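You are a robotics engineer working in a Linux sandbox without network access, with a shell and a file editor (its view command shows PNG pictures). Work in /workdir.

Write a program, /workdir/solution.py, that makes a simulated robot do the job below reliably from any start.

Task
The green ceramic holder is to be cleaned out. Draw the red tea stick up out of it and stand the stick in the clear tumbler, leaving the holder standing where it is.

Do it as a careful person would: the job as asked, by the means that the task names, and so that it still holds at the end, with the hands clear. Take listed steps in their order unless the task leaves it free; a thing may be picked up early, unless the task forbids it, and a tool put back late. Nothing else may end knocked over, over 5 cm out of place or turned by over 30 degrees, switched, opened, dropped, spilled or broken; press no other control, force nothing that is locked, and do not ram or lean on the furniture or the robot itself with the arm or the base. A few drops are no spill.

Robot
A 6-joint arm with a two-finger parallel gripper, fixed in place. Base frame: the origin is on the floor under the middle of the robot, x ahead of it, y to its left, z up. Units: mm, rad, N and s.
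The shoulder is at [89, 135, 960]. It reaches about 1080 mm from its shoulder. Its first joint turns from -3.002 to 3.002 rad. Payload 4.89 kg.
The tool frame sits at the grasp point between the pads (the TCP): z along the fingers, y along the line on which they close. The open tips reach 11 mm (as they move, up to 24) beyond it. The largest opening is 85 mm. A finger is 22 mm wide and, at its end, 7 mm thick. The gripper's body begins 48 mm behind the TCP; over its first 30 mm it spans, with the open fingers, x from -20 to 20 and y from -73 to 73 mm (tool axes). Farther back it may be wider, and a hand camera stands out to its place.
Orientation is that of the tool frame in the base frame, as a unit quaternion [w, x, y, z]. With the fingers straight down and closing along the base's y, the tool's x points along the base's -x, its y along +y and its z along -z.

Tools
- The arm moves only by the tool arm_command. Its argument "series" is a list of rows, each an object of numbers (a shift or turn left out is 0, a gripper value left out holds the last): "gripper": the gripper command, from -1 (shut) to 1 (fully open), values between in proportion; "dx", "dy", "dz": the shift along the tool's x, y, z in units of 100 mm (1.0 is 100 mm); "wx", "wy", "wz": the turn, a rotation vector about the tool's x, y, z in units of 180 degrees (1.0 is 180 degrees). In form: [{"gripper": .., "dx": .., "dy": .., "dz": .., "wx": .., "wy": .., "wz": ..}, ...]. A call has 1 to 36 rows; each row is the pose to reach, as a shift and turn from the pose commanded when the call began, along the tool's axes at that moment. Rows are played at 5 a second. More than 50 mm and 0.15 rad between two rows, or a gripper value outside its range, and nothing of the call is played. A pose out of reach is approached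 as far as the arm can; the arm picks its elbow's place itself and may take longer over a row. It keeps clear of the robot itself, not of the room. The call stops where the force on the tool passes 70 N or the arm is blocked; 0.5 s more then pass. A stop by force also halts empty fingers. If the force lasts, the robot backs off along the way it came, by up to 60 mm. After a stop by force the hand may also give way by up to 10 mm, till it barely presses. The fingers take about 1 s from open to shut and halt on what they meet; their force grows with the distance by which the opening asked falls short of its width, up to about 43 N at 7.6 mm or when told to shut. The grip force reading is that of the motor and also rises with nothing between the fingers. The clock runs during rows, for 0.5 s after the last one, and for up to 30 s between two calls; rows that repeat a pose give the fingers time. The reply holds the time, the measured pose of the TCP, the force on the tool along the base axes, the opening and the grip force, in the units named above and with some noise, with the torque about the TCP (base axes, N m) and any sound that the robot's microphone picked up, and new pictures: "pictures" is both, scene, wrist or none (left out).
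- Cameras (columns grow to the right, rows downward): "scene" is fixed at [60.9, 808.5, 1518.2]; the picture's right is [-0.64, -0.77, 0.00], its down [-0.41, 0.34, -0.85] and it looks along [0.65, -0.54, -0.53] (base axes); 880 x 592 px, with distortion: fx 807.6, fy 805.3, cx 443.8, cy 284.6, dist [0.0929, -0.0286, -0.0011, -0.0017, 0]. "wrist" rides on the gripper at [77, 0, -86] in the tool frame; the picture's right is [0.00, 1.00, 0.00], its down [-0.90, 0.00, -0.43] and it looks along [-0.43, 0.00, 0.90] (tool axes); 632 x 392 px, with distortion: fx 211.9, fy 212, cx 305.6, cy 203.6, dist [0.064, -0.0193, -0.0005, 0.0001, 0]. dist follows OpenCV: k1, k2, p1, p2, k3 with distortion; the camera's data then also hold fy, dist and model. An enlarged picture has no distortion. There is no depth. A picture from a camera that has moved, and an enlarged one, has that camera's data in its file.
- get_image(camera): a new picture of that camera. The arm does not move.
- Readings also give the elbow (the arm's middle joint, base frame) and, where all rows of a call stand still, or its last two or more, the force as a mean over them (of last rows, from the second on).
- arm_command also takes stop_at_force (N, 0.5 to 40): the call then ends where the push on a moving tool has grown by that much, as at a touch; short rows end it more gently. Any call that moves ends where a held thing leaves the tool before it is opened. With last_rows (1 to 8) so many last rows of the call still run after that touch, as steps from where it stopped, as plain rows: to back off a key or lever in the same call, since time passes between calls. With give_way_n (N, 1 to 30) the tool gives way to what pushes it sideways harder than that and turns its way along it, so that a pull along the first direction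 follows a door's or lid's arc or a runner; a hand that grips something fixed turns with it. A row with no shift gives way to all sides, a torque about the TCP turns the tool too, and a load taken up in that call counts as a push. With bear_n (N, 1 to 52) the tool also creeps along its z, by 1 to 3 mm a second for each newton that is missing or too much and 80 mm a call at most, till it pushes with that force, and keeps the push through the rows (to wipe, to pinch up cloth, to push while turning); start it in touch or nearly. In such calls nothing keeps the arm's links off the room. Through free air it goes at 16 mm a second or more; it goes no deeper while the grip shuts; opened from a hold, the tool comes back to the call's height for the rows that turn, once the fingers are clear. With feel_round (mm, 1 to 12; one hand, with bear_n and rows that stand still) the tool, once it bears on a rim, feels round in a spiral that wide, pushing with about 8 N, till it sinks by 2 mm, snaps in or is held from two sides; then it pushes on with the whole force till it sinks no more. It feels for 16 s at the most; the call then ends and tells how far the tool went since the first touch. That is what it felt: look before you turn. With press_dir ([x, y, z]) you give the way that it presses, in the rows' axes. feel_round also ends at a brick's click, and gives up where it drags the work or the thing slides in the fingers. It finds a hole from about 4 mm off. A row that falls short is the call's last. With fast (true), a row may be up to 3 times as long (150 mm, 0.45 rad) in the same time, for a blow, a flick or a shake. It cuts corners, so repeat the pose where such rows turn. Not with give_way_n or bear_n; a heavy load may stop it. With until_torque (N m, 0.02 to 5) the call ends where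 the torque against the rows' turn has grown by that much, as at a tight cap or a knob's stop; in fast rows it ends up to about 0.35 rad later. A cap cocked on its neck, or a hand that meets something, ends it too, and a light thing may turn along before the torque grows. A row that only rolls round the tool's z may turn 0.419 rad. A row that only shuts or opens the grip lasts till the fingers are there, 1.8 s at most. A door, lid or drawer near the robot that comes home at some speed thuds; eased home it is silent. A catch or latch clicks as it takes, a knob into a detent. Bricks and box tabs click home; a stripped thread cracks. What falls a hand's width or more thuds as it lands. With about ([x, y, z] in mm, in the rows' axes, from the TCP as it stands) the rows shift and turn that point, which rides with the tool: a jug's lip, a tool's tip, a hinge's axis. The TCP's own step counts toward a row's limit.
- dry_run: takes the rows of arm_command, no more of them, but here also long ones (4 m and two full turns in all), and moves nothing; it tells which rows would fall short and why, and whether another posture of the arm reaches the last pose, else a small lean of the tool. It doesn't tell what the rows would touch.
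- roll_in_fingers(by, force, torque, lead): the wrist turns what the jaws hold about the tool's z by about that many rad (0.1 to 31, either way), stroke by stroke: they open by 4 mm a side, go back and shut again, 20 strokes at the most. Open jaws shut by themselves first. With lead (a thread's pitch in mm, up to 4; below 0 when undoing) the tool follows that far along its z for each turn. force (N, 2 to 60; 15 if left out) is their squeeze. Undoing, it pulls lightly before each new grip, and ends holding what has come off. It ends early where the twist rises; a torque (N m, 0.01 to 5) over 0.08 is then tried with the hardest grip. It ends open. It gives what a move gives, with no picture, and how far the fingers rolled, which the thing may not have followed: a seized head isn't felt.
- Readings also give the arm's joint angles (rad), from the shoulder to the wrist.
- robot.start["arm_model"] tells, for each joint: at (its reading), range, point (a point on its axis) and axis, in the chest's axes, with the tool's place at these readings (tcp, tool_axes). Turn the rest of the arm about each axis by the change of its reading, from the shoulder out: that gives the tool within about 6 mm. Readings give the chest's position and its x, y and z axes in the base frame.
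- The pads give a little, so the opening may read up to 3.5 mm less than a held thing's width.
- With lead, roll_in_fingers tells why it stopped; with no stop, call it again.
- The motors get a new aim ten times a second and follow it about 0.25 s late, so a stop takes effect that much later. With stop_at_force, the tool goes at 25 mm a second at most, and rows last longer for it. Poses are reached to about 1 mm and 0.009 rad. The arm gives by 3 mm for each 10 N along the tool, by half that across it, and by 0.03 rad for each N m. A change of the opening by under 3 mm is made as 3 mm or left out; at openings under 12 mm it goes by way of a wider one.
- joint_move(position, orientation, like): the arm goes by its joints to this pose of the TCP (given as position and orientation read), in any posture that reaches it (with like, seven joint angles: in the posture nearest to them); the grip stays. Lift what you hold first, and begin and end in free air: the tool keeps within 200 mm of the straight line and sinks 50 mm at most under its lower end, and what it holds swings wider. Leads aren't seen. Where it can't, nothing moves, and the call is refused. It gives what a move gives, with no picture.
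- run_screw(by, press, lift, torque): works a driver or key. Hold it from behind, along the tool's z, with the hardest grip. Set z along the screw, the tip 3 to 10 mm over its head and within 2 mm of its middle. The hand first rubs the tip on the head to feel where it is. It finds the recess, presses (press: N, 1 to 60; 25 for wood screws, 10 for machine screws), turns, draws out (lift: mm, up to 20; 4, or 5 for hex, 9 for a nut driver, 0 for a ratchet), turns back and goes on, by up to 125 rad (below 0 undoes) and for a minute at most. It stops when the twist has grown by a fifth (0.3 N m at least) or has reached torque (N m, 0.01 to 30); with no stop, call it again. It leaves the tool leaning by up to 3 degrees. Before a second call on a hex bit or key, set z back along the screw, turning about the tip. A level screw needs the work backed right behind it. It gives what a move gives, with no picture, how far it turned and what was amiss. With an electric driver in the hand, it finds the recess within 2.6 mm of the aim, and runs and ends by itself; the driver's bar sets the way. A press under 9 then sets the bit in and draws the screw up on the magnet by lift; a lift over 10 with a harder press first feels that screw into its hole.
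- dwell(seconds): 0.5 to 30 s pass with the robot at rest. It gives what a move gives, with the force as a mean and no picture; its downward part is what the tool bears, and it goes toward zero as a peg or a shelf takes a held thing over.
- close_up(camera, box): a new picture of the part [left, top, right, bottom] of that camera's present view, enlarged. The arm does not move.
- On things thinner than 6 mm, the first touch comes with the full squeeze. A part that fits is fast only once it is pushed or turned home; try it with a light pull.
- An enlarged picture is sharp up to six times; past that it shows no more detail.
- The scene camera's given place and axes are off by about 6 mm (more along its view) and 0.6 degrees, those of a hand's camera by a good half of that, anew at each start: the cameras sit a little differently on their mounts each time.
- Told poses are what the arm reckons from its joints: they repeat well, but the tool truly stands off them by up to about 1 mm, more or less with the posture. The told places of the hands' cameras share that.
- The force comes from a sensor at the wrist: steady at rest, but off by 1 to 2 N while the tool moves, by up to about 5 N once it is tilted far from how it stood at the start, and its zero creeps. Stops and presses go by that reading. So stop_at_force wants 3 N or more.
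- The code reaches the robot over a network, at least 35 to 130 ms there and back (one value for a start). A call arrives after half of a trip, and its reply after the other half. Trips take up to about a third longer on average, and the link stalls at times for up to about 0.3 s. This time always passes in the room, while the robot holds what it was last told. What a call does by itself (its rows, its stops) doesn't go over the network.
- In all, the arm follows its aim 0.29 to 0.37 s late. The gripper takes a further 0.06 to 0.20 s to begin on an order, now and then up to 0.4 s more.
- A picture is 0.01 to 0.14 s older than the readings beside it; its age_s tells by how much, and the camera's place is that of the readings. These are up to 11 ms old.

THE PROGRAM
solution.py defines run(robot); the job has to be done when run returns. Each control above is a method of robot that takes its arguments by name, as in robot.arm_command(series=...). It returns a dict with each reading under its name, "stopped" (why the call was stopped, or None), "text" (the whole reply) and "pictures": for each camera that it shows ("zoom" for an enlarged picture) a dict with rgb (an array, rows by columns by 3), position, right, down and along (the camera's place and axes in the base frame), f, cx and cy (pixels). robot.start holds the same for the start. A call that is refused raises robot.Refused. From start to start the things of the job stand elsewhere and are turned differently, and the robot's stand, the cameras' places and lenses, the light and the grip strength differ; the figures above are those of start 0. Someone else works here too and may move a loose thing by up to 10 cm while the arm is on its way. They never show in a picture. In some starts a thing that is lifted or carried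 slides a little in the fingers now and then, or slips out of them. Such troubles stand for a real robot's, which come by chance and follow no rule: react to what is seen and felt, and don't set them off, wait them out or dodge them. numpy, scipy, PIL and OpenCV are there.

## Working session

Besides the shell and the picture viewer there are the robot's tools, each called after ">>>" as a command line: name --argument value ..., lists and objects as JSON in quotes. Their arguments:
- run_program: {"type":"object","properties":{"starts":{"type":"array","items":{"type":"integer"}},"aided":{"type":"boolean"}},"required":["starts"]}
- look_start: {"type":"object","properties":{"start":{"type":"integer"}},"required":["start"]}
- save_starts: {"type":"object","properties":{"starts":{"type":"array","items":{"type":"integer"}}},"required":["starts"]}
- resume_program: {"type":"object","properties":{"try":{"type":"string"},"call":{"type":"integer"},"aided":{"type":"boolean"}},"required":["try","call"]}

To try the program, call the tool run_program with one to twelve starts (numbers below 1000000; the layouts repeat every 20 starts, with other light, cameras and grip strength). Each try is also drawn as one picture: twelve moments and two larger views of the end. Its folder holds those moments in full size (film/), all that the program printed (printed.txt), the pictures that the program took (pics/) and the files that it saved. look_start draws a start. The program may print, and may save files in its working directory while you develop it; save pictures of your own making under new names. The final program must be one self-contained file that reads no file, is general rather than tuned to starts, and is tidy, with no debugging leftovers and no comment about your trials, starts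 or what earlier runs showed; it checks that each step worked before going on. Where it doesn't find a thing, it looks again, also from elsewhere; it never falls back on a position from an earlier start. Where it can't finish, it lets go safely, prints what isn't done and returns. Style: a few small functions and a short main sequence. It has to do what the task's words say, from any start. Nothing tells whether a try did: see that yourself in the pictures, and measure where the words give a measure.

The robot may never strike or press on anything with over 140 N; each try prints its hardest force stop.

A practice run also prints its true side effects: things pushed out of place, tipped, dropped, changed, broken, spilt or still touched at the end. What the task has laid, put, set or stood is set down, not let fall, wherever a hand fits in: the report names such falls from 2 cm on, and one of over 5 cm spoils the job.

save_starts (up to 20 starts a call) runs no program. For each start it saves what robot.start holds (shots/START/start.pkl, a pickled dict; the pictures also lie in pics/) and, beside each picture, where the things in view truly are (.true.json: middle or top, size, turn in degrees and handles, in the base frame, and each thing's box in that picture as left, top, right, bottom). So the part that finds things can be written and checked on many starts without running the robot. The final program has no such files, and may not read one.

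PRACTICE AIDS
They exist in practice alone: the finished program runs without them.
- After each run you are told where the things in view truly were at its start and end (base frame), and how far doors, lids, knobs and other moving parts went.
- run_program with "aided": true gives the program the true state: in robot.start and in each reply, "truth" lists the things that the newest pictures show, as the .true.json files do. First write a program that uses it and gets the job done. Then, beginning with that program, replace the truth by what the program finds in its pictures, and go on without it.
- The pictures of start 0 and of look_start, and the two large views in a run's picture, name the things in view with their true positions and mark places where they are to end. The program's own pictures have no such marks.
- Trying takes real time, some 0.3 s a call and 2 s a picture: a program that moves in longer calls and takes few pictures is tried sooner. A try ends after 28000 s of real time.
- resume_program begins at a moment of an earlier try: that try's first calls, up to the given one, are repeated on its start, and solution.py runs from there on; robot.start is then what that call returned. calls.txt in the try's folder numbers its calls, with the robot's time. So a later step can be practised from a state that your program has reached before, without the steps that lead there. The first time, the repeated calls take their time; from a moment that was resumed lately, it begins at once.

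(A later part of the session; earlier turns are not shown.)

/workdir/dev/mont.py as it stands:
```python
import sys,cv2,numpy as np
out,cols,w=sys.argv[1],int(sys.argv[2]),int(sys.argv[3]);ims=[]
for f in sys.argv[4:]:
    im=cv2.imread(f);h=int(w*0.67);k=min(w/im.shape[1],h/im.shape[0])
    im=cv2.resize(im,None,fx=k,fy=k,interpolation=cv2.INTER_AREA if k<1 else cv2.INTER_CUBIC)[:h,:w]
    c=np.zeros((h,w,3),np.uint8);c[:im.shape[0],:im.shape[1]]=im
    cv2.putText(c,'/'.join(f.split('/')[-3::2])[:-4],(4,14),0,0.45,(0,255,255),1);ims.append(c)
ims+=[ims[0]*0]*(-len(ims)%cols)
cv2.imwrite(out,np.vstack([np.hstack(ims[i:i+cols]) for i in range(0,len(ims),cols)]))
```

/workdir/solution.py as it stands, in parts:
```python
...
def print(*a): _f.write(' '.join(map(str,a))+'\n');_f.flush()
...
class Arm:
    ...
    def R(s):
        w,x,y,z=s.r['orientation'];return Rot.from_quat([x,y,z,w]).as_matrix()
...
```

>>> run_program --starts '[1,2,3,4,5,6,7,8,9,11,13,16]' --aided true

```text
start 1: the program ran to its end; ended at 32 s after 24 calls; force stops 0; side effects: none; picture: runs/004_start1/film.png
truly, at the start (base frame, mm): tea stick middle [482.0, 710.0, 946.0], turned -68.0 degrees; tumbler middle [848.0, 616.0, 924.0], turned -24.0 degrees; tea stick holder middle [477.0, 723.0, 915.0], turned -68.0 degrees; mug middle [195.0, 720.0, 928.0], turned -75.0 degrees; kettle switch middle [-12.0, 683.0, 918.0], turned to 0.0 degrees (shut 0.0, open 14.0); kettle lid middle [-64.0, 781.0, 1095.0], turned to -0.0 degrees (shut 0.0, open 82.0); mug middle [325.0, 720.0, 928.0], turned -110.0 degrees
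truly, at the end (base frame, mm): tea stick middle [847.0, 615.0, 954.0], turned -88.0 degrees; tumbler middle [848.0, 616.0, 924.0], turned -24.0 degrees; tea stick holder middle [477.0, 723.0, 915.0], turned -68.0 degrees; night light middle [740.0, 767.0, 901.0], turned 96.0 degrees; water bottle middle [920.0, 900.0, 986.0], turned -90.0 degrees; serving tray middle [1145.0, 542.0, 889.0], turned -123.0 degrees; sponge middle [610.0, 860.0, 895.0]; pen middle [755.0, 950.0, 885.0], turned -78.0 degrees; water bottle middle [920.0, 980.0, 986.0], turned -90.0 degrees
truly, parts that move: kettle switch turns from 0 (shut) to 14 (open) degrees: 0 at the start, 0 to 0 on the way, 0 at the end; kettle lid turns from 0 (shut) to 82 (open) degrees: -0 at the start, -0 to -0 on the way, -0 at the end; spray bottle trigger turns from 0 (shut) to 20 (open) degrees: -0 at the start, -0 to -0 on the way, -0 at the end

start 2: the program ran to its end; ended at 33 s after 24 calls; force stops 0; side effects: none; picture: runs/004_start2/film.png
truly, at the start (base frame, mm): tea stick middle [630.0, 191.0, 946.0], turned -16.0 degrees; tumbler middle [1117.0, -28.0, 924.0], turned 78.0 degrees; tea stick holder middle [617.0, 195.0, 915.0], turned -16.0 degrees; mug middle [647.0, 442.0, 928.0], turned -120.0 degrees
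truly, at the end (base frame, mm): tea stick middle [1117.0, -30.0, 954.0], turned -36.0 degrees; tumbler middle [1117.0, -28.0, 924.0], turned 78.0 degrees; tea stick holder middle [617.0, 195.0, 915.0], turned -16.0 degrees; night light middle [1066.0, 90.0, 901.0], turned 51.0 degrees; lid middle [1287.0, 57.0, 1090.0], turned -135.0 degrees; water bottle middle [1287.0, 57.0, 986.0], turned -135.0 degrees; sponge middle [1039.0, 247.0, 895.0]; lid middle [1344.0, 113.0, 1090.0], turned -135.0 degrees; pen middle [1206.0, 209.0, 885.0], turned -123.0 degrees; water bottle middle [1344.0, 113.0, 986.0], turned -135.0 degrees; spray bottle middle [1138.0, 325.0, 1015.0], turned -60.0 degrees; serving tray middle [1193.0, -355.0, 889.0], turned -168.0 degrees; dryer mains lead middle [1404.0, 135.0, 1135.0]; tissue box lid middle [1451.0, -123.0, 935.0], turned -82.0 degrees; coaster middle [951.0, 336.0, 883.0], turned -120.0 degrees; tissue middle [1451.0, -123.0, 930.0], its own corners [[1391.0, -36.0, 930.0], [1419.0, -224.0, 930.0], [1510.0, -210.0, 930.0], [1482.0, -22.0, 930.0]], 100% lying open
truly, parts that move: kettle switch turns from 0 (shut) to 14 (open) degrees: 0 at the start, 0 to 0 on the way, 0 at the end

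start 3: the program ran to its end; ended at 30 s after 24 calls; force stops 0; side effects: none; picture: runs/004_start3/film.png
truly, at the start (base frame, mm): tea stick middle [673.0, 493.0, 946.0], turned 5.0 degrees; tumbler middle [541.0, 441.0, 924.0], turned -44.0 degrees; tea stick holder middle [659.0, 492.0, 915.0], turned 5.0 degrees
truly, at the end (base frame, mm): tea stick middle [540.0, 440.0, 954.0], turned 10.0 degrees; tumbler middle [541.0, 441.0, 924.0], turned -44.0 degrees; tea stick holder middle [659.0, 492.0, 915.0], turned 5.0 degrees
truly, parts that move: top drawer slides from 0 (shut) to 370 (open) mm: 0 at the start, 0 to 0 on the way, 0 at the end

start 4: the program ran to its end; ended at 30 s after 24 calls; force stops 0; side effects: none; picture: runs/004_start4/film.png
truly, at the start (base frame, mm): tea stick middle [274.0, 433.0, 946.0], turned -20.0 degrees; tumbler middle [689.0, 507.0, 924.0], turned 175.0 degrees; tea stick holder middle [261.0, 438.0, 915.0], turned -20.0 degrees; mug middle [95.0, 670.0, 928.0], turned -75.0 degrees; mug middle [225.0, 670.0, 928.0], turned -110.0 degrees; kettle lid middle [-164.0, 731.0, 1095.0], turned to -0.0 degrees (shut 0.0, open 82.0); kettle switch middle [-112.0, 633.0, 918.0], turned to 0.0 degrees (shut 0.0, open 14.0)
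truly, at the end (base frame, mm): tea stick middle [690.0, 505.0, 954.0], turned -49.0 degrees; tumbler middle [689.0, 507.0, 924.0], turned 175.0 degrees; tea stick holder middle [261.0, 438.0, 915.0], turned -20.0 degrees; night light middle [640.0, 717.0, 901.0], turned 96.0 degrees; sponge middle [510.0, 810.0, 895.0]; serving tray middle [1045.0, 492.0, 889.0], turned -123.0 degrees; water bottle middle [820.0, 850.0, 986.0], turned -90.0 degrees
truly, parts that move: kettle lid turns from 0 (shut) to 82 (open) degrees: -0 at the start, -0 to -0 on the way, -0 at the end; kettle switch turns from 0 (shut) to 14 (open) degrees: 0 at the start, 0 to 0 on the way, 0 at the end

start 5: the program ran to its end; ended at 29 s after 24 calls; force stops 0; side effects: none; picture: runs/004_start5/film.png
truly, at the start (base frame, mm): tea stick middle [476.0, 424.0, 946.0], turned -152.0 degrees; tumbler middle [690.0, 444.0, 924.0], turned 161.0 degrees; tea stick holder middle [488.0, 430.0, 915.0], turned -152.0 degrees
truly, at the end (base frame, mm): tea stick middle [691.0, 444.0, 954.0], turned -163.0 degrees; tumbler middle [690.0, 444.0, 924.0], turned 161.0 degrees; tea stick holder middle [488.0, 430.0, 915.0], turned -152.0 degrees; top drawer middle [566.0, 544.0, 702.0], slid to 0.0 (shut 0.0, open 370.0); night light middle [690.0, 767.0, 901.0], turned 96.0 degrees
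truly, parts that move: top drawer slides from 0 (shut) to 370 (open) mm: 0 at the start, 0 to 0 on the way, 0 at the end

start 6: the program ran to its end; ended at 31 s after 24 calls; force stops 0; side effects: none; picture: runs/004_start6/film.png
truly, at the start (base frame, mm): tea stick middle [333.0, 529.0, 946.0], turned 24.0 degrees; tumbler middle [514.0, 380.0, 924.0], turned -36.0 degrees; tea stick holder middle [320.0, 523.0, 915.0], turned 24.0 degrees
truly, at the end (base frame, mm): tea stick middle [514.0, 380.0, 954.0], turned 4.0 degrees; tumbler middle [514.0, 380.0, 924.0], turned -36.0 degrees; tea stick holder middle [320.0, 523.0, 915.0], turned 24.0 degrees; top drawer middle [566.0, 544.0, 702.0], slid to 0.0 (shut 0.0, open 370.0)
truly, parts that move: top drawer slides from 0 (shut) to 370 (open) mm: 0 at the start, 0 to 0 on the way, 0 at the end; kettle switch turns from 0 (shut) to 14 (open) degrees: 0 at the start, 0 to 0 on the way, 0 at the end

start 7: the program ran to its end; ended at 31 s after 24 calls; force stops 0; side effects: none; picture: runs/004_start7/film.png
truly, at the start (base frame, mm): tea stick middle [552.0, 634.0, 946.0], turned -169.0 degrees; tumbler middle [727.0, 376.0, 924.0], turned 69.0 degrees; tea stick holder middle [566.0, 637.0, 915.0], turned -169.0 degrees; mug middle [145.0, 720.0, 928.0], turned -75.0 degrees; mug middle [275.0, 720.0, 928.0], turned -110.0 degrees; kettle switch middle [-63.0, 683.0, 918.0], turned to 0.0 degrees (shut 0.0, open 14.0); kettle lid middle [-115.0, 781.0, 1095.0], turned to -0.0 degrees (shut 0.0, open 82.0)
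truly, at the end (base frame, mm): tea stick middle [728.0, 377.0, 954.0], turned 169.0 degrees; tumbler middle [727.0, 376.0, 924.0], turned 69.0 degrees; tea stick holder middle [566.0, 637.0, 915.0], turned -169.0 degrees; top drawer middle [566.0, 544.0, 702.0], slid to 0.0 (shut 0.0, open 370.0); night light middle [690.0, 767.0, 901.0], turned 96.0 degrees
truly, parts that move: kettle switch turns from 0 (shut) to 14 (open) degrees: 0 at the start, 0 to 0 on the way, 0 at the end; kettle lid turns from 0 (shut) to 82 (open) degrees: -0 at the start, -0 to -0 on the way, -0 at the end; top drawer slides from 0 (shut) to 370 (open) mm: 0 at the start, 0 to 0 on the way, 0 at the end; spray bottle trigger turns from 0 (shut) to 20 (open) degrees: -0 at the start, -0 to -0 on the way, -0 at the end

start 8: the program ran to its end; ended at 30 s after 24 calls; force stops 0; side effects: none; picture: runs/004_start8/film.png
truly, at the start (base frame, mm): tea stick middle [536.0, 519.0, 946.0], turned 126.0 degrees; tumbler middle [650.0, 682.0, 924.0], turned 0.0 degrees; tea stick holder middle [544.0, 508.0, 915.0], turned 126.0 degrees
truly, at the end (base frame, mm): tea stick middle [650.0, 681.0, 954.0], turned 126.0 degrees; tumbler middle [650.0, 682.0, 924.0], turned 0.0 degrees; tea stick holder middle [544.0, 508.0, 915.0], turned 126.0 degrees; night light middle [740.0, 767.0, 901.0], turned 96.0 degrees; sponge middle [610.0, 860.0, 895.0]; coaster middle [485.0, 860.0, 883.0], turned -75.0 degrees; mug middle [325.0, 720.0, 928.0], turned -110.0 degrees; spray bottle middle [625.0, 984.0, 1015.0], turned -15.0 degrees; pen middle [755.0, 950.0, 885.0], turned -78.0 degrees; coaster middle [485.0, 975.0, 883.0], turned -90.0 degrees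; water bottle middle [920.0, 900.0, 986.0], turned -90.0 degrees; teaspoon middle [260.0, 803.0, 891.0], turned 0.0 degrees; teaspoon middle [260.0, 835.0, 891.0], turned 0.0 degrees; sugar dish middle [325.0, 915.0, 906.0], turned -90.0 degrees; tea tray middle [260.0, 815.0, 889.0], turned -90.0 degrees
truly, parts that move: spray bottle trigger turns from 0 (shut) to 20 (open) degrees: -0 at the start, -0 to -0 on the way, -0 at the end

start 9: the program crashed; ended at 0 s after 1 calls; force stops 0; side effects: none; picture: runs/004_start9/film.png
truly, at the start (base frame, mm): tea stick middle [157.0, 442.0, 946.0], turned 157.0 degrees; tumbler middle [608.0, 667.0, 924.0], turned 8.0 degrees; tea stick holder middle [170.0, 437.0, 915.0], turned 157.0 degrees
truly, at the end (base frame, mm): tea stick middle [157.0, 442.0, 946.0], turned 157.0 degrees; tumbler middle [608.0, 667.0, 924.0], turned 8.0 degrees; tea stick holder middle [170.0, 437.0, 915.0], turned 157.0 degrees
Traceback (most recent call last):
  File "solution.py", line 42, in run
    try: main(a)
         ~~~~^^^
  File "solution.py", line 54, in main
    a.swing(g-60*R[:,2]+UP*70,R)
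    ~~~~~~~^^^^^^^^^^^^^^^^^^^^^
  File "solution.py", line 38, in swing
    return s.call('joint_move',position=list(map(float,p)),orientation=[w,x,y,z],like=[az-0.25,0.5,0,1.5,2.7,1.2,2.7])
           ~~~~~~^^^^^^^^^^^^^^^^^^^^^^^^^^^^^^^^^^^^^^^^^^^^^^^^^^^^^^^^^^^^^^^^^^^^^^^^^^^^^^^^^^^^^^^^^^^^^^^^^^^^^
  File "solution.py", line 16, in call
    r=getattr(s.robot,name)(**kw)
Refused: it found no way there; nothing moved

start 11: the program ran to its end; ended at 32 s after 24 calls; force stops 0; side effects: none; picture: runs/004_start11/film.png
truly, at the start (base frame, mm): tea stick middle [596.0, 436.0, 946.0], turned -5.0 degrees; tumbler middle [688.0, 440.0, 924.0], turned -89.0 degrees; tea stick holder middle [582.0, 437.0, 915.0], turned -5.0 degrees
truly, at the end (base frame, mm): tea stick middle [687.0, 441.0, 954.0], turned -9.0 degrees; tumbler middle [688.0, 440.0, 924.0], turned -89.0 degrees; tea stick holder middle [582.0, 437.0, 915.0], turned -5.0 degrees; night light middle [690.0, 817.0, 901.0], turned 96.0 degrees
truly, parts that move: top drawer slides from 0 (shut) to 370 (open) mm: 0 at the start, 0 to 0 on the way, 0 at the end

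start 13: the program ran to its end; ended at 30 s after 24 calls; force stops 0; side effects: none; picture: runs/004_start13/film.png
truly, at the start (base frame, mm): tea stick middle [339.0, 547.0, 946.0], turned 55.0 degrees; tumbler middle [731.0, 778.0, 924.0], turned 173.0 degrees; tea stick holder middle [331.0, 536.0, 915.0], turned 55.0 degrees
truly, at the end (base frame, mm): tea stick middle [731.0, 778.0, 954.0], turned 41.0 degrees; tumbler middle [731.0, 778.0, 924.0], turned 173.0 degrees; night light middle [640.0, 817.0, 901.0], turned 96.0 degrees; lid middle [820.0, 950.0, 1090.0], turned -90.0 degrees; water bottle middle [820.0, 950.0, 986.0], turned -90.0 degrees; sponge middle [510.0, 910.0, 895.0]; pen middle [655.0, 1000.0, 885.0], turned -78.0 degrees; lid middle [820.0, 1030.0, 1090.0], turned -90.0 degrees; water bottle middle [820.0, 1030.0, 986.0], turned -90.0 degrees; spray bottle middle [525.0, 1034.0, 1015.0], turned -15.0 degrees; spray bottle trigger middle [490.0, 1043.0, 1105.0], turned to -0.0 degrees (shut 0.0, open 20.0); coaster middle [385.0, 910.0, 883.0], turned -75.0 degrees; serving tray middle [1045.0, 592.0, 889.0], turned -123.0 degrees; dryer mains lead middle [848.0, 1088.0, 1135.0]; top drawer middle [516.0, 594.0, 702.0], slid to 0.0 (shut 0.0, open 370.0); tissue box lid middle [1063.0, 939.0, 935.0], turned -37.0 degrees
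truly, parts that move: top drawer slides from 0 (shut) to 370 (open) mm: 0 at the start, 0 to 0 on the way, 0 at the end; spray bottle trigger turns from 0 (shut) to 20 (open) degrees: -0 at the start, -0 to -0 on the way, -0 at the end

start 16: the program ran to its end; ended at 30 s after 24 calls; force stops 0; side effects: none; picture: runs/004_start16/film.png
truly, at the start (base frame, mm): tea stick middle [651.0, 425.0, 946.0], turned -71.0 degrees; tumbler middle [699.0, 533.0, 924.0], turned 94.0 degrees; tea stick holder middle [646.0, 438.0, 915.0], turned -71.0 degrees
truly, at the end (base frame, mm): tea stick middle [698.0, 533.0, 954.0], turned -67.0 degrees; tumbler middle [699.0, 533.0, 924.0], turned 94.0 degrees; tea stick holder middle [646.0, 438.0, 915.0], turned -71.0 degrees; night light middle [740.0, 817.0, 901.0], turned 96.0 degrees
truly, parts that move: top drawer slides from 0 (shut) to 370 (open) mm: 0 at the start, 0 to 0 on the way, 0 at the end
```

```bash
cd /workdir; for d in runs/004_*; do echo $d $(grep -E ' (shut|lift|short|over|in|touch) ' $d/log.txt | sed -E "s/^arm_c (\w+) [0-9.]+ \[[^]]*, ([0-9.]+)\] \[[^]]*\] ([0-9.]+).*tea s', \[[^]]*, ([0-9.]+)\], ([0-9]+).*/\1:\2,\3,\4,\5/"); done; python3 dev/mont.py /tmp/m.png 2 880 runs/004_start{2,4,13,6}/pics/017_scene.png; ls runs/004_start2/pics | grep png | tr '\n' ' '
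```

```text
runs/004_start1 shut:980.2,12.0,947.0,1 lift:1091.5,12.0,1058.0,0 short:1089.1,12.0,1053.0,0 over:1091.4,12.0,1055.0,0 in:1004.8,12.0,969.0,0 touch:990.4,12.0,955.0,0
runs/004_start11 shut:980.3,11.9,947.0,0 lift:1090.0,11.9,1056.0,0 short:1089.9,11.9,1057.0,0 over:1090.5,11.9,1057.0,0 in:1006.4,11.9,973.0,1 touch:988.3,11.9,954.0,0
runs/004_start13 shut:980.7,11.8,947.0,0 lift:1090.9,11.8,1057.0,0 short:1090.7,11.8,1057.0,0 over:1091.3,11.8,1057.0,0 in:1006.0,11.8,972.0,0 touch:988.8,11.8,955.0,0
runs/004_start16 shut:980.2,12.0,947.0,0 lift:1090.6,12.0,1057.0,0 short:1090.2,12.0,1056.0,0 over:1090.9,12.0,1057.0,0 in:1005.6,12.0,972.0,0 touch:988.5,12.0,954.0,0
runs/004_start2 shut:980.0,11.9,947.0,0 lift:1091.3,11.9,1058.0,0 short:1089.9,11.9,1056.0,0 over:1089.5,11.9,1056.0,0 in:1006.2,11.9,973.0,0 touch:987.8,11.9,955.0,0
runs/004_start3 shut:980.2,12.0,947.0,0 lift:1090.2,12.0,1057.0,0 short:1090.2,12.0,1057.0,0 over:1091.1,12.0,1058.0,0 in:1005.9,12.0,972.0,0 touch:988.0,12.0,955.0,0
runs/004_start4 shut:980.6,12.0,947.0,0 lift:1090.4,12.0,1055.0,0 short:1091.8,12.0,1055.0,0 over:1091.0,12.0,1054.0,0 in:1005.3,12.0,969.0,0 touch:990.7,12.0,955.0,0
runs/004_start5 shut:980.7,11.9,947.0,0 lift:1090.8,11.9,1057.0,0 short:1090.3,11.9,1056.0,0 over:1090.2,11.9,1056.0,0 in:1005.7,11.9,972.0,0 touch:988.6,11.9,955.0,0
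runs/004_start6 shut:980.1,12.2,947.0,0 lift:1089.7,12.2,1056.0,0 short:1090.8,12.2,1057.0,0 over:1090.3,12.2,1056.0,0 in:1005.6,12.2,972.0,0 touch:988.2,12.2,955.0,0
runs/004_start7 shut:981.1,12.1,947.0,0 lift:1090.5,12.1,1056.0,1 short:1090.8,12.1,1056.0,0 over:1090.8,12.1,1057.0,0 in:1005.4,12.1,971.0,1 touch:989.0,12.1,955.0,1
runs/004_start8 shut:980.0,12.1,947.0,0 lift:1091.0,12.1,1057.0,0 short:1091.7,12.1,1058.0,3 over:1089.7,12.1,1056.0,3 in:1005.8,12.1,972.0,3 touch:988.3,12.1,955.0,3
runs/004_start9
000_scene.png 000_wrist.png 002_wrist.png 003_scene.png 003_wrist.png 004_wrist.png 005_zoom.png 007_wrist.png 008_wrist.png 010_scene.png 010_wrist.png 011_wrist.png 012_zoom.png 013_scene.png 013_wrist.png 014_wrist.png 015_zoom.png 016_scene.png 016_wrist.png 018_scene.png 018_wrist.png 019_wrist.png 023_scene.png 023_wrist.png 025_wrist.png 026_zoom.png [ WARN:0@0.007] global loadsave.cpp:275 findDecoder imread_('runs/004_start2/pics/017_scene.png'): can't open/read file: check file path/integrity
Traceback (most recent call last):
  File "/workdir/dev/mont.py", line 4, in <module>
    im=cv2.imread(f);h=int(w*0.67);k=min(w/im.shape[1],h/im.shape[0])
                                           ^^^^^^^^
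AttributeError: 'NoneType' object has no attribute 'shape'
```

View /tmp/m.png

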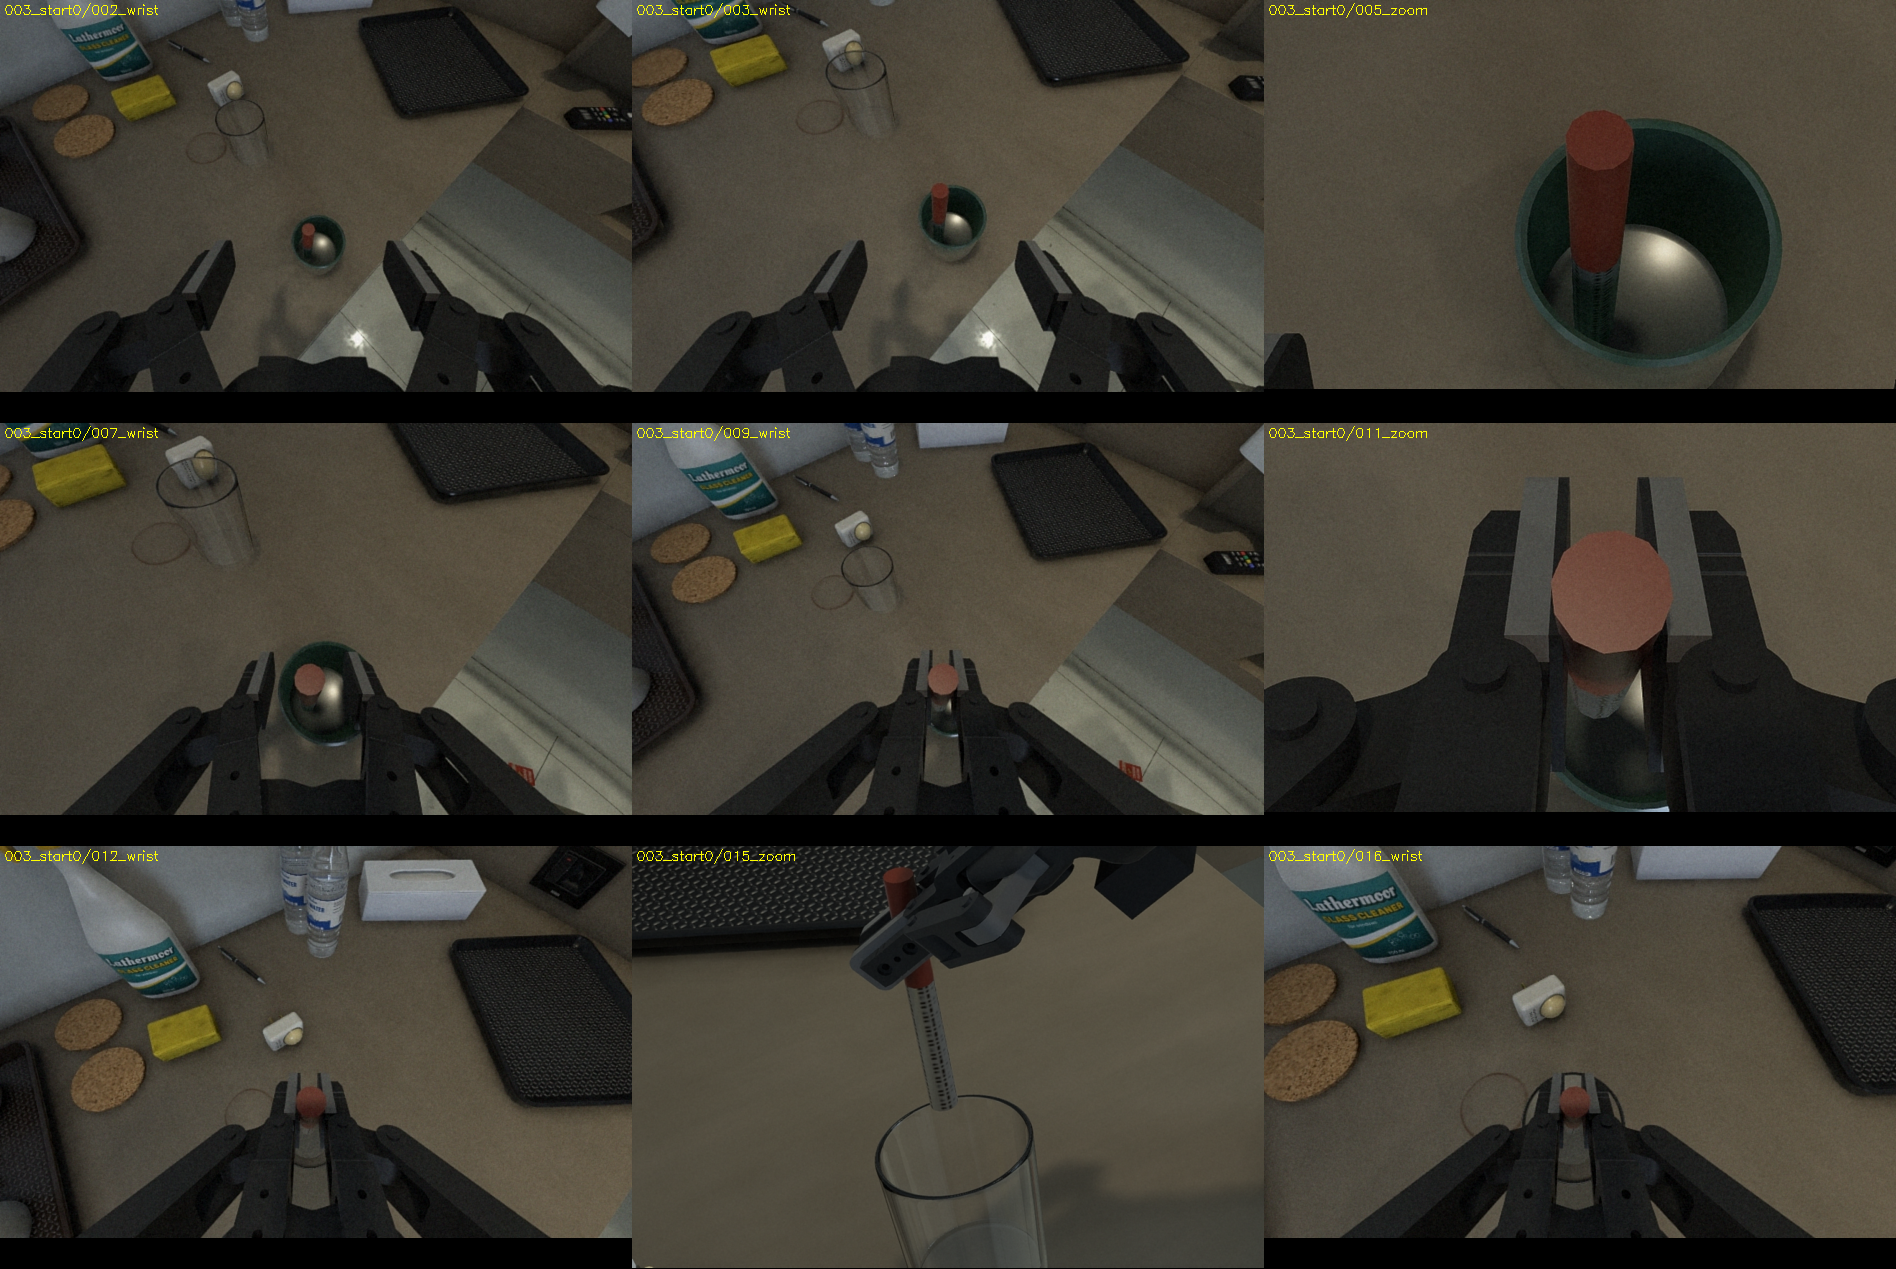

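```bash
cd /workdir; python3 dev/mont.py /tmp/m.png 2 800 runs/004_start{2,4,13,6}/pics/018_scene.png
```

```text
[ WARN:0@0.048] global loadsave.cpp:275 findDecoder imread_('runs/004_start13/pics/018_scene.png'): can't open/read file: check file path/integrity
Traceback (most recent call last):
  File "/workdir/dev/mont.py", line 4, in <module>
    im=cv2.imread(f);h=int(w*0.67);k=min(w/im.shape[1],h/im.shape[0])
                                           ^^^^^^^^
AttributeError: 'NoneType' object has no attribute 'shape'
```

View /tmp/m.png

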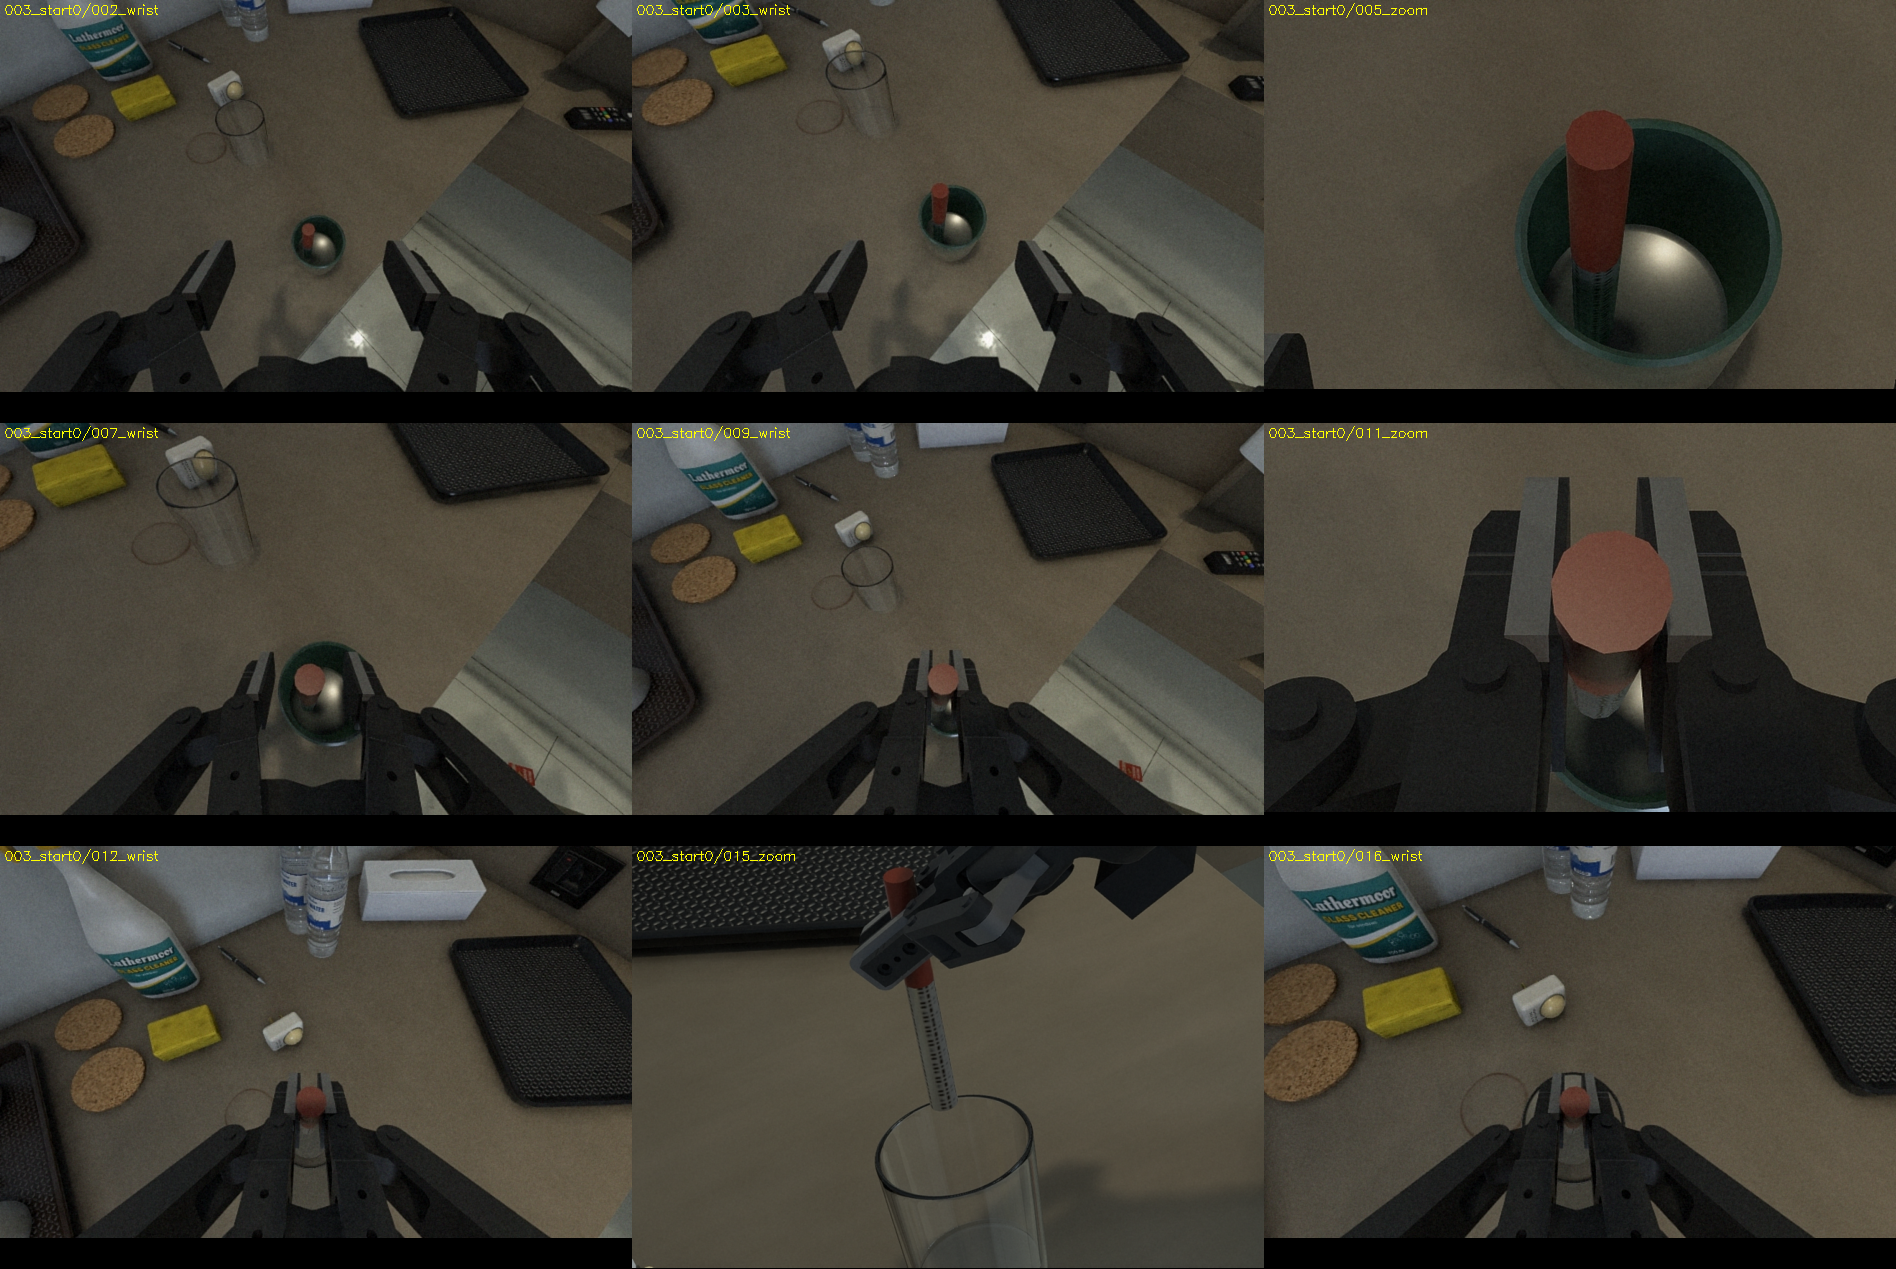

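```bash
cd /workdir; rm /tmp/m.png; ls runs/004_start13/pics | grep png | tr '\n' ' '; python3 dev/mont.py /tmp/m.png 2 760 $(for i in 2 4 13 6; do ls runs/004_start$i/pics/*scene.png | tail -2 | head -1; done); ls /tmp/m.png; cut -c1-100 runs/004_start13/calls.txt | head -5
```

```text
000_scene.png 000_wrist.png 002_wrist.png 003_scene.png 003_wrist.png 004_wrist.png 005_zoom.png 007_wrist.png 008_wrist.png 009_scene.png 009_wrist.png 010_wrist.png 011_zoom.png 012_scene.png 012_wrist.png 013_wrist.png 014_zoom.png 015_scene.png 015_wrist.png 017_scene.png 017_wrist.png 018_wrist.png 022_scene.png 022_wrist.png 024_wrist.png 025_zoom.png /tmp/m.png
1 3.2 s joint_move
2 3.3 s get_image
3 4.4 s arm_command
4 4.5 s get_image
5 4.6 s close_up
```

View /tmp/m.png

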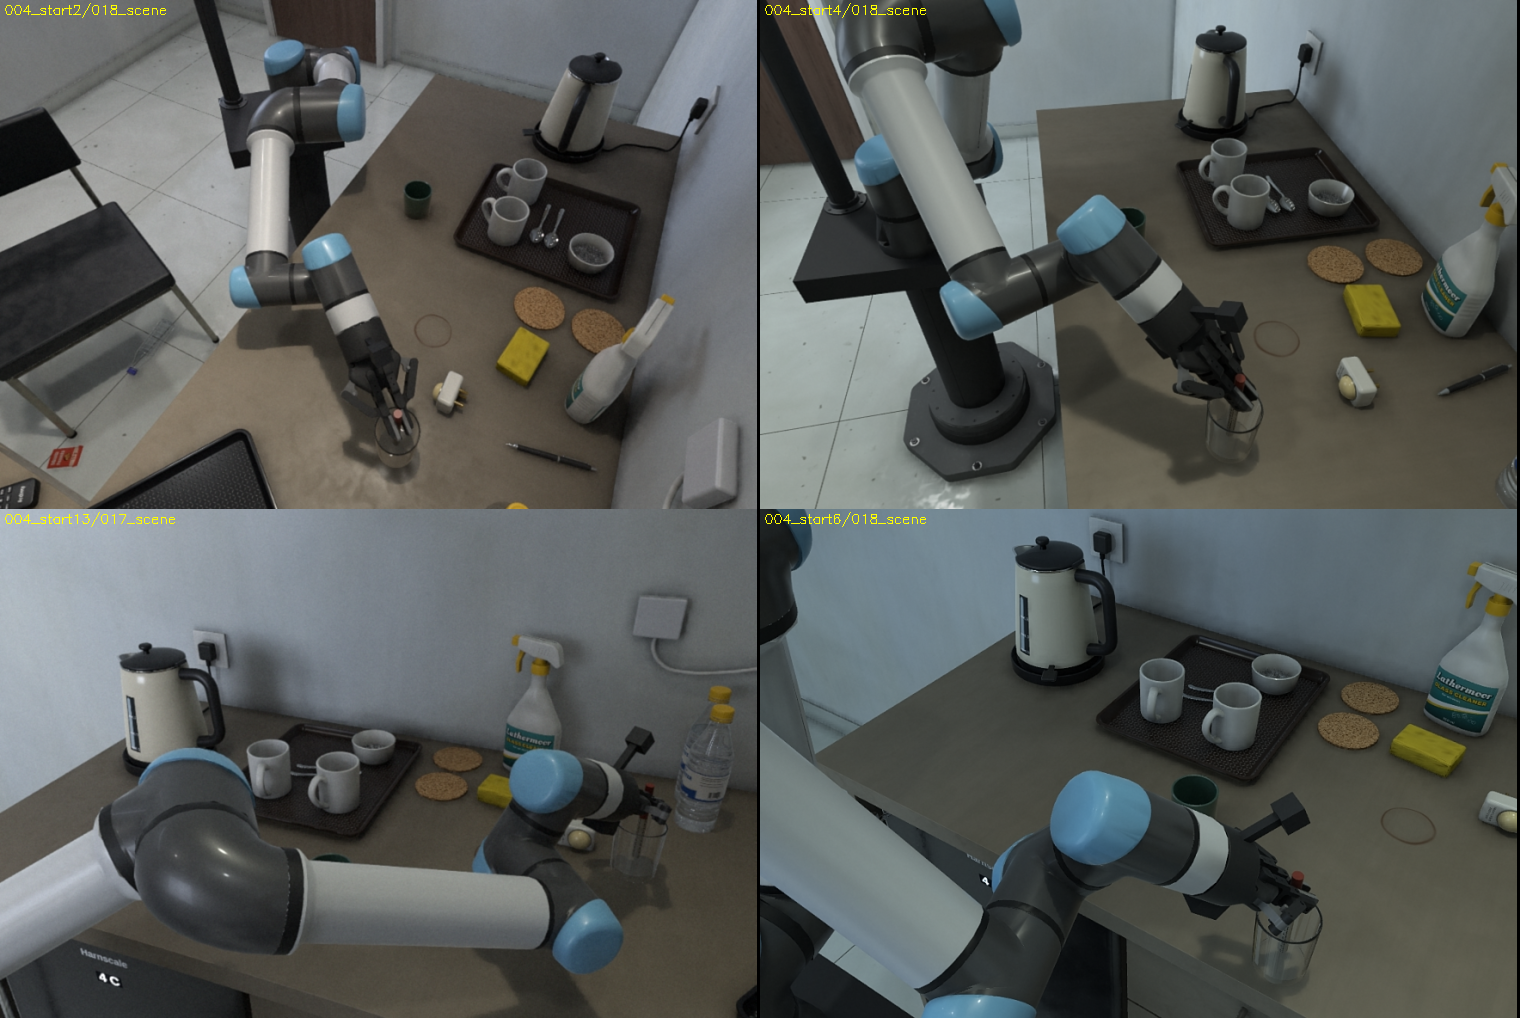

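```bash
cd /workdir; cat > dev/geo.py <<'E'
import pickle,numpy as np,cv2
from scipy.spatial.transform import Rotation as Rot
def proj(pic,P):
    v=np.asarray(P,float)-pic['position'];z=v@pic['along'];x=v@pic['right']/z;y=v@pic['down']/z
    k1,k2,p1,p2,k3=pic.get('dist',[0]*5);r=x*x+y*y;g=1+k1*r+k2*r*r
    return np.stack([pic['cx']+pic['f']*(x*g+2*p1*x*y+p2*(r+2*x*x)),pic['cy']+pic.get('fy',pic['f'])*(y*g+p1*(r+2*y*y)+2*p2*x*y)],-1)
def RR(r):
    w,x,y,z=r['orientation'];return Rot.from_quat([x,y,z,w]).as_matrix()
if __name__=='__main__':
    L=pickle.load(open('runs/003_start0/log.pkl','rb'))
    r=[r for t,r in L if t=='lift' and 'position' in r][0];pic=r['pictures']['scene'];R=RR(r);p=np.array(r['position'])
    zz,xx=np.meshgrid(np.arange(50,-330,-0.4),np.arange(130,-200,-0.4))
    uv=proj(pic,p+zz[...,None]*R[:,2]+xx[...,None]*R[:,0]).astype(np.float32)
    im=cv2.remap(pic['rgb'],uv[...,0],uv[...,1],cv2.INTER_CUBIC)[...,::-1];im=(255*(im/255)**0.6).astype(np.uint8).copy()
    for z in range(0,-330,-50): u=int((50-z)/.4);cv2.line(im,(u,0),(u,2000),(0,255,255),1);cv2.putText(im,str(z),(u,12),0,.45,(0,0,255))
    for x in range(100,-200,-50): v=int((130-x)/.4);cv2.line(im,(0,v),(2000,v),(0,255,255),1);cv2.putText(im,str(x),(0,v),0,.45,(0,0,255))
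    print(R.T@(pic['position']-p));cv2.imwrite('/tmp/g.png',im)
E
python3 dev/geo.py
```

```text
[ 262.08272068 -680.82670615 -356.97583071]
```

View /tmp/g.png

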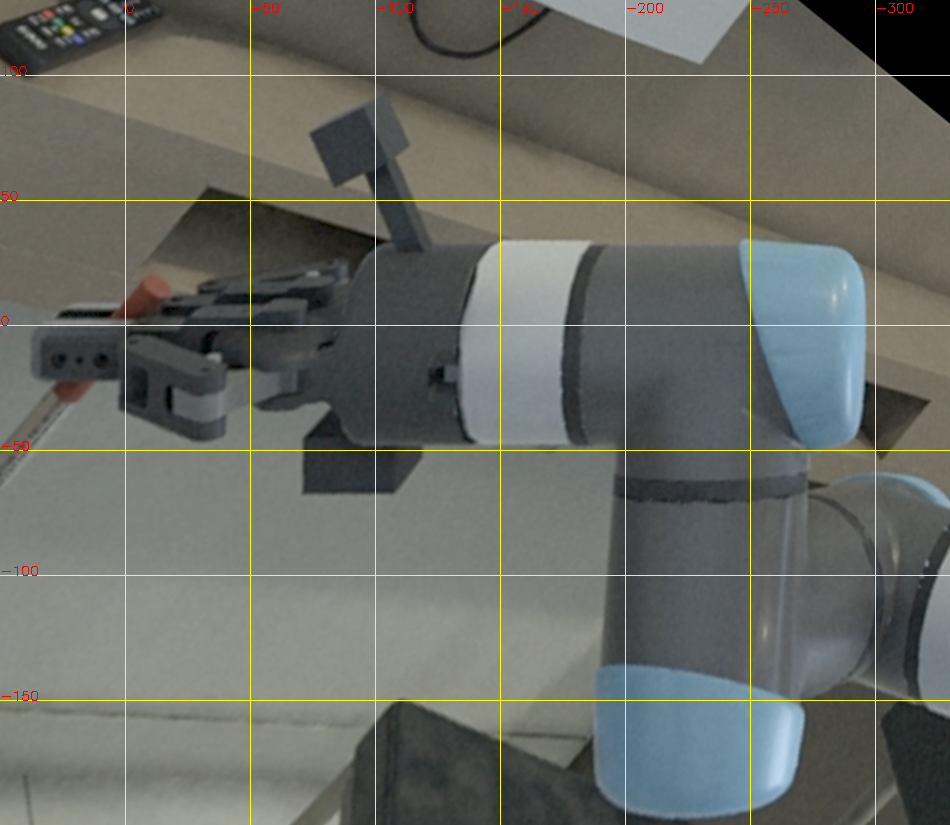

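```bash
cd /workdir; cat > dev/col.py <<'E'
import pickle,json,glob,numpy as np,cv2,sys
sys.path.insert(0,'dev')
from geo import proj
np.set_printoptions(precision=2,suppress=True,linewidth=170)
def feat(pic,P):
    im=cv2.GaussianBlur(pic['rgb'].astype(np.float32),(0,0),0.8)
    u,v=np.round(proj(pic,P)).astype(int)
    c=im[v,u];l=np.log(c+6);return np.r_[c[0],l[0]-l[1],l[1]-l[2]]
for d in sorted(glob.glob('runs/004_start*')):
    L=pickle.load(open(d+'/log.pkl','rb'))
    if not L: continue
    out=[]
    for tag in('pre','at'):
        r=[r for t,r in L if t==tag][0];pic=r['pictures']['wrist']
        im=cv2.GaussianBlur(pic['rgb'].astype(np.float32),(0,0),0.8);l=np.log(im+6);a=l[...,0]-l[...,1];b=l[...,1]-l[...,2]
        c=np.array([t for t in r['truth'] if t['name']=='tea stick'][0]['centre'])
        out+=[feat(pic,c+[0,0,62])]
        if tag=='pre': out+=[feat(pic,c+[0,0,25]),np.array([np.median(a),np.median(b)])]
    print(d[9:],*out)
E
python3 dev/col.py
```

```text
start1 [81.9   0.7   0.19] [51.51  0.82  0.34] [0.04 0.05] [92.49  0.67  0.18]
start11 [100.61   0.63   0.24] [74.16  0.64  0.26] [0.04 0.18] [114.1    0.31   0.2 ]
start13 [55.76  0.87  0.21] [47.64  0.85  0.33] [0.07 0.11] [56.92  0.71  0.21]
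start16 [114.57   0.61   0.16] [53.66  0.52  0.16] [0.05 0.12] [135.95   0.32   0.07]
start2 [110.02   0.66   0.15] [62.04  0.64  0.19] [0.03 0.07] [47.92  0.49  0.21]
start3 [136.71   0.64   0.2 ] [66.61  0.69  0.26] [0.04 0.15] [153.23   0.33   0.12]
start4 [130.54   0.62   0.18] [89.28  0.76  0.3 ] [0.05 0.14] [131.17   0.35   0.1 ]
start5 [120.88   0.57   0.09] [57.57  0.63  0.2 ] [0.06 0.09] [148.31   0.24   0.04]
start6 [110.75   0.62   0.18] [73.21  0.81  0.32] [0.07 0.14] [120.68   0.4    0.14]
start7 [122.33   0.68   0.23] [76.4   0.77  0.31] [0.1  0.17] [113.22   0.48   0.17]
start8 [105.62   0.59   0.15] [64.43  0.66  0.25] [0.04 0.12] [122.75   0.3    0.1 ]
```

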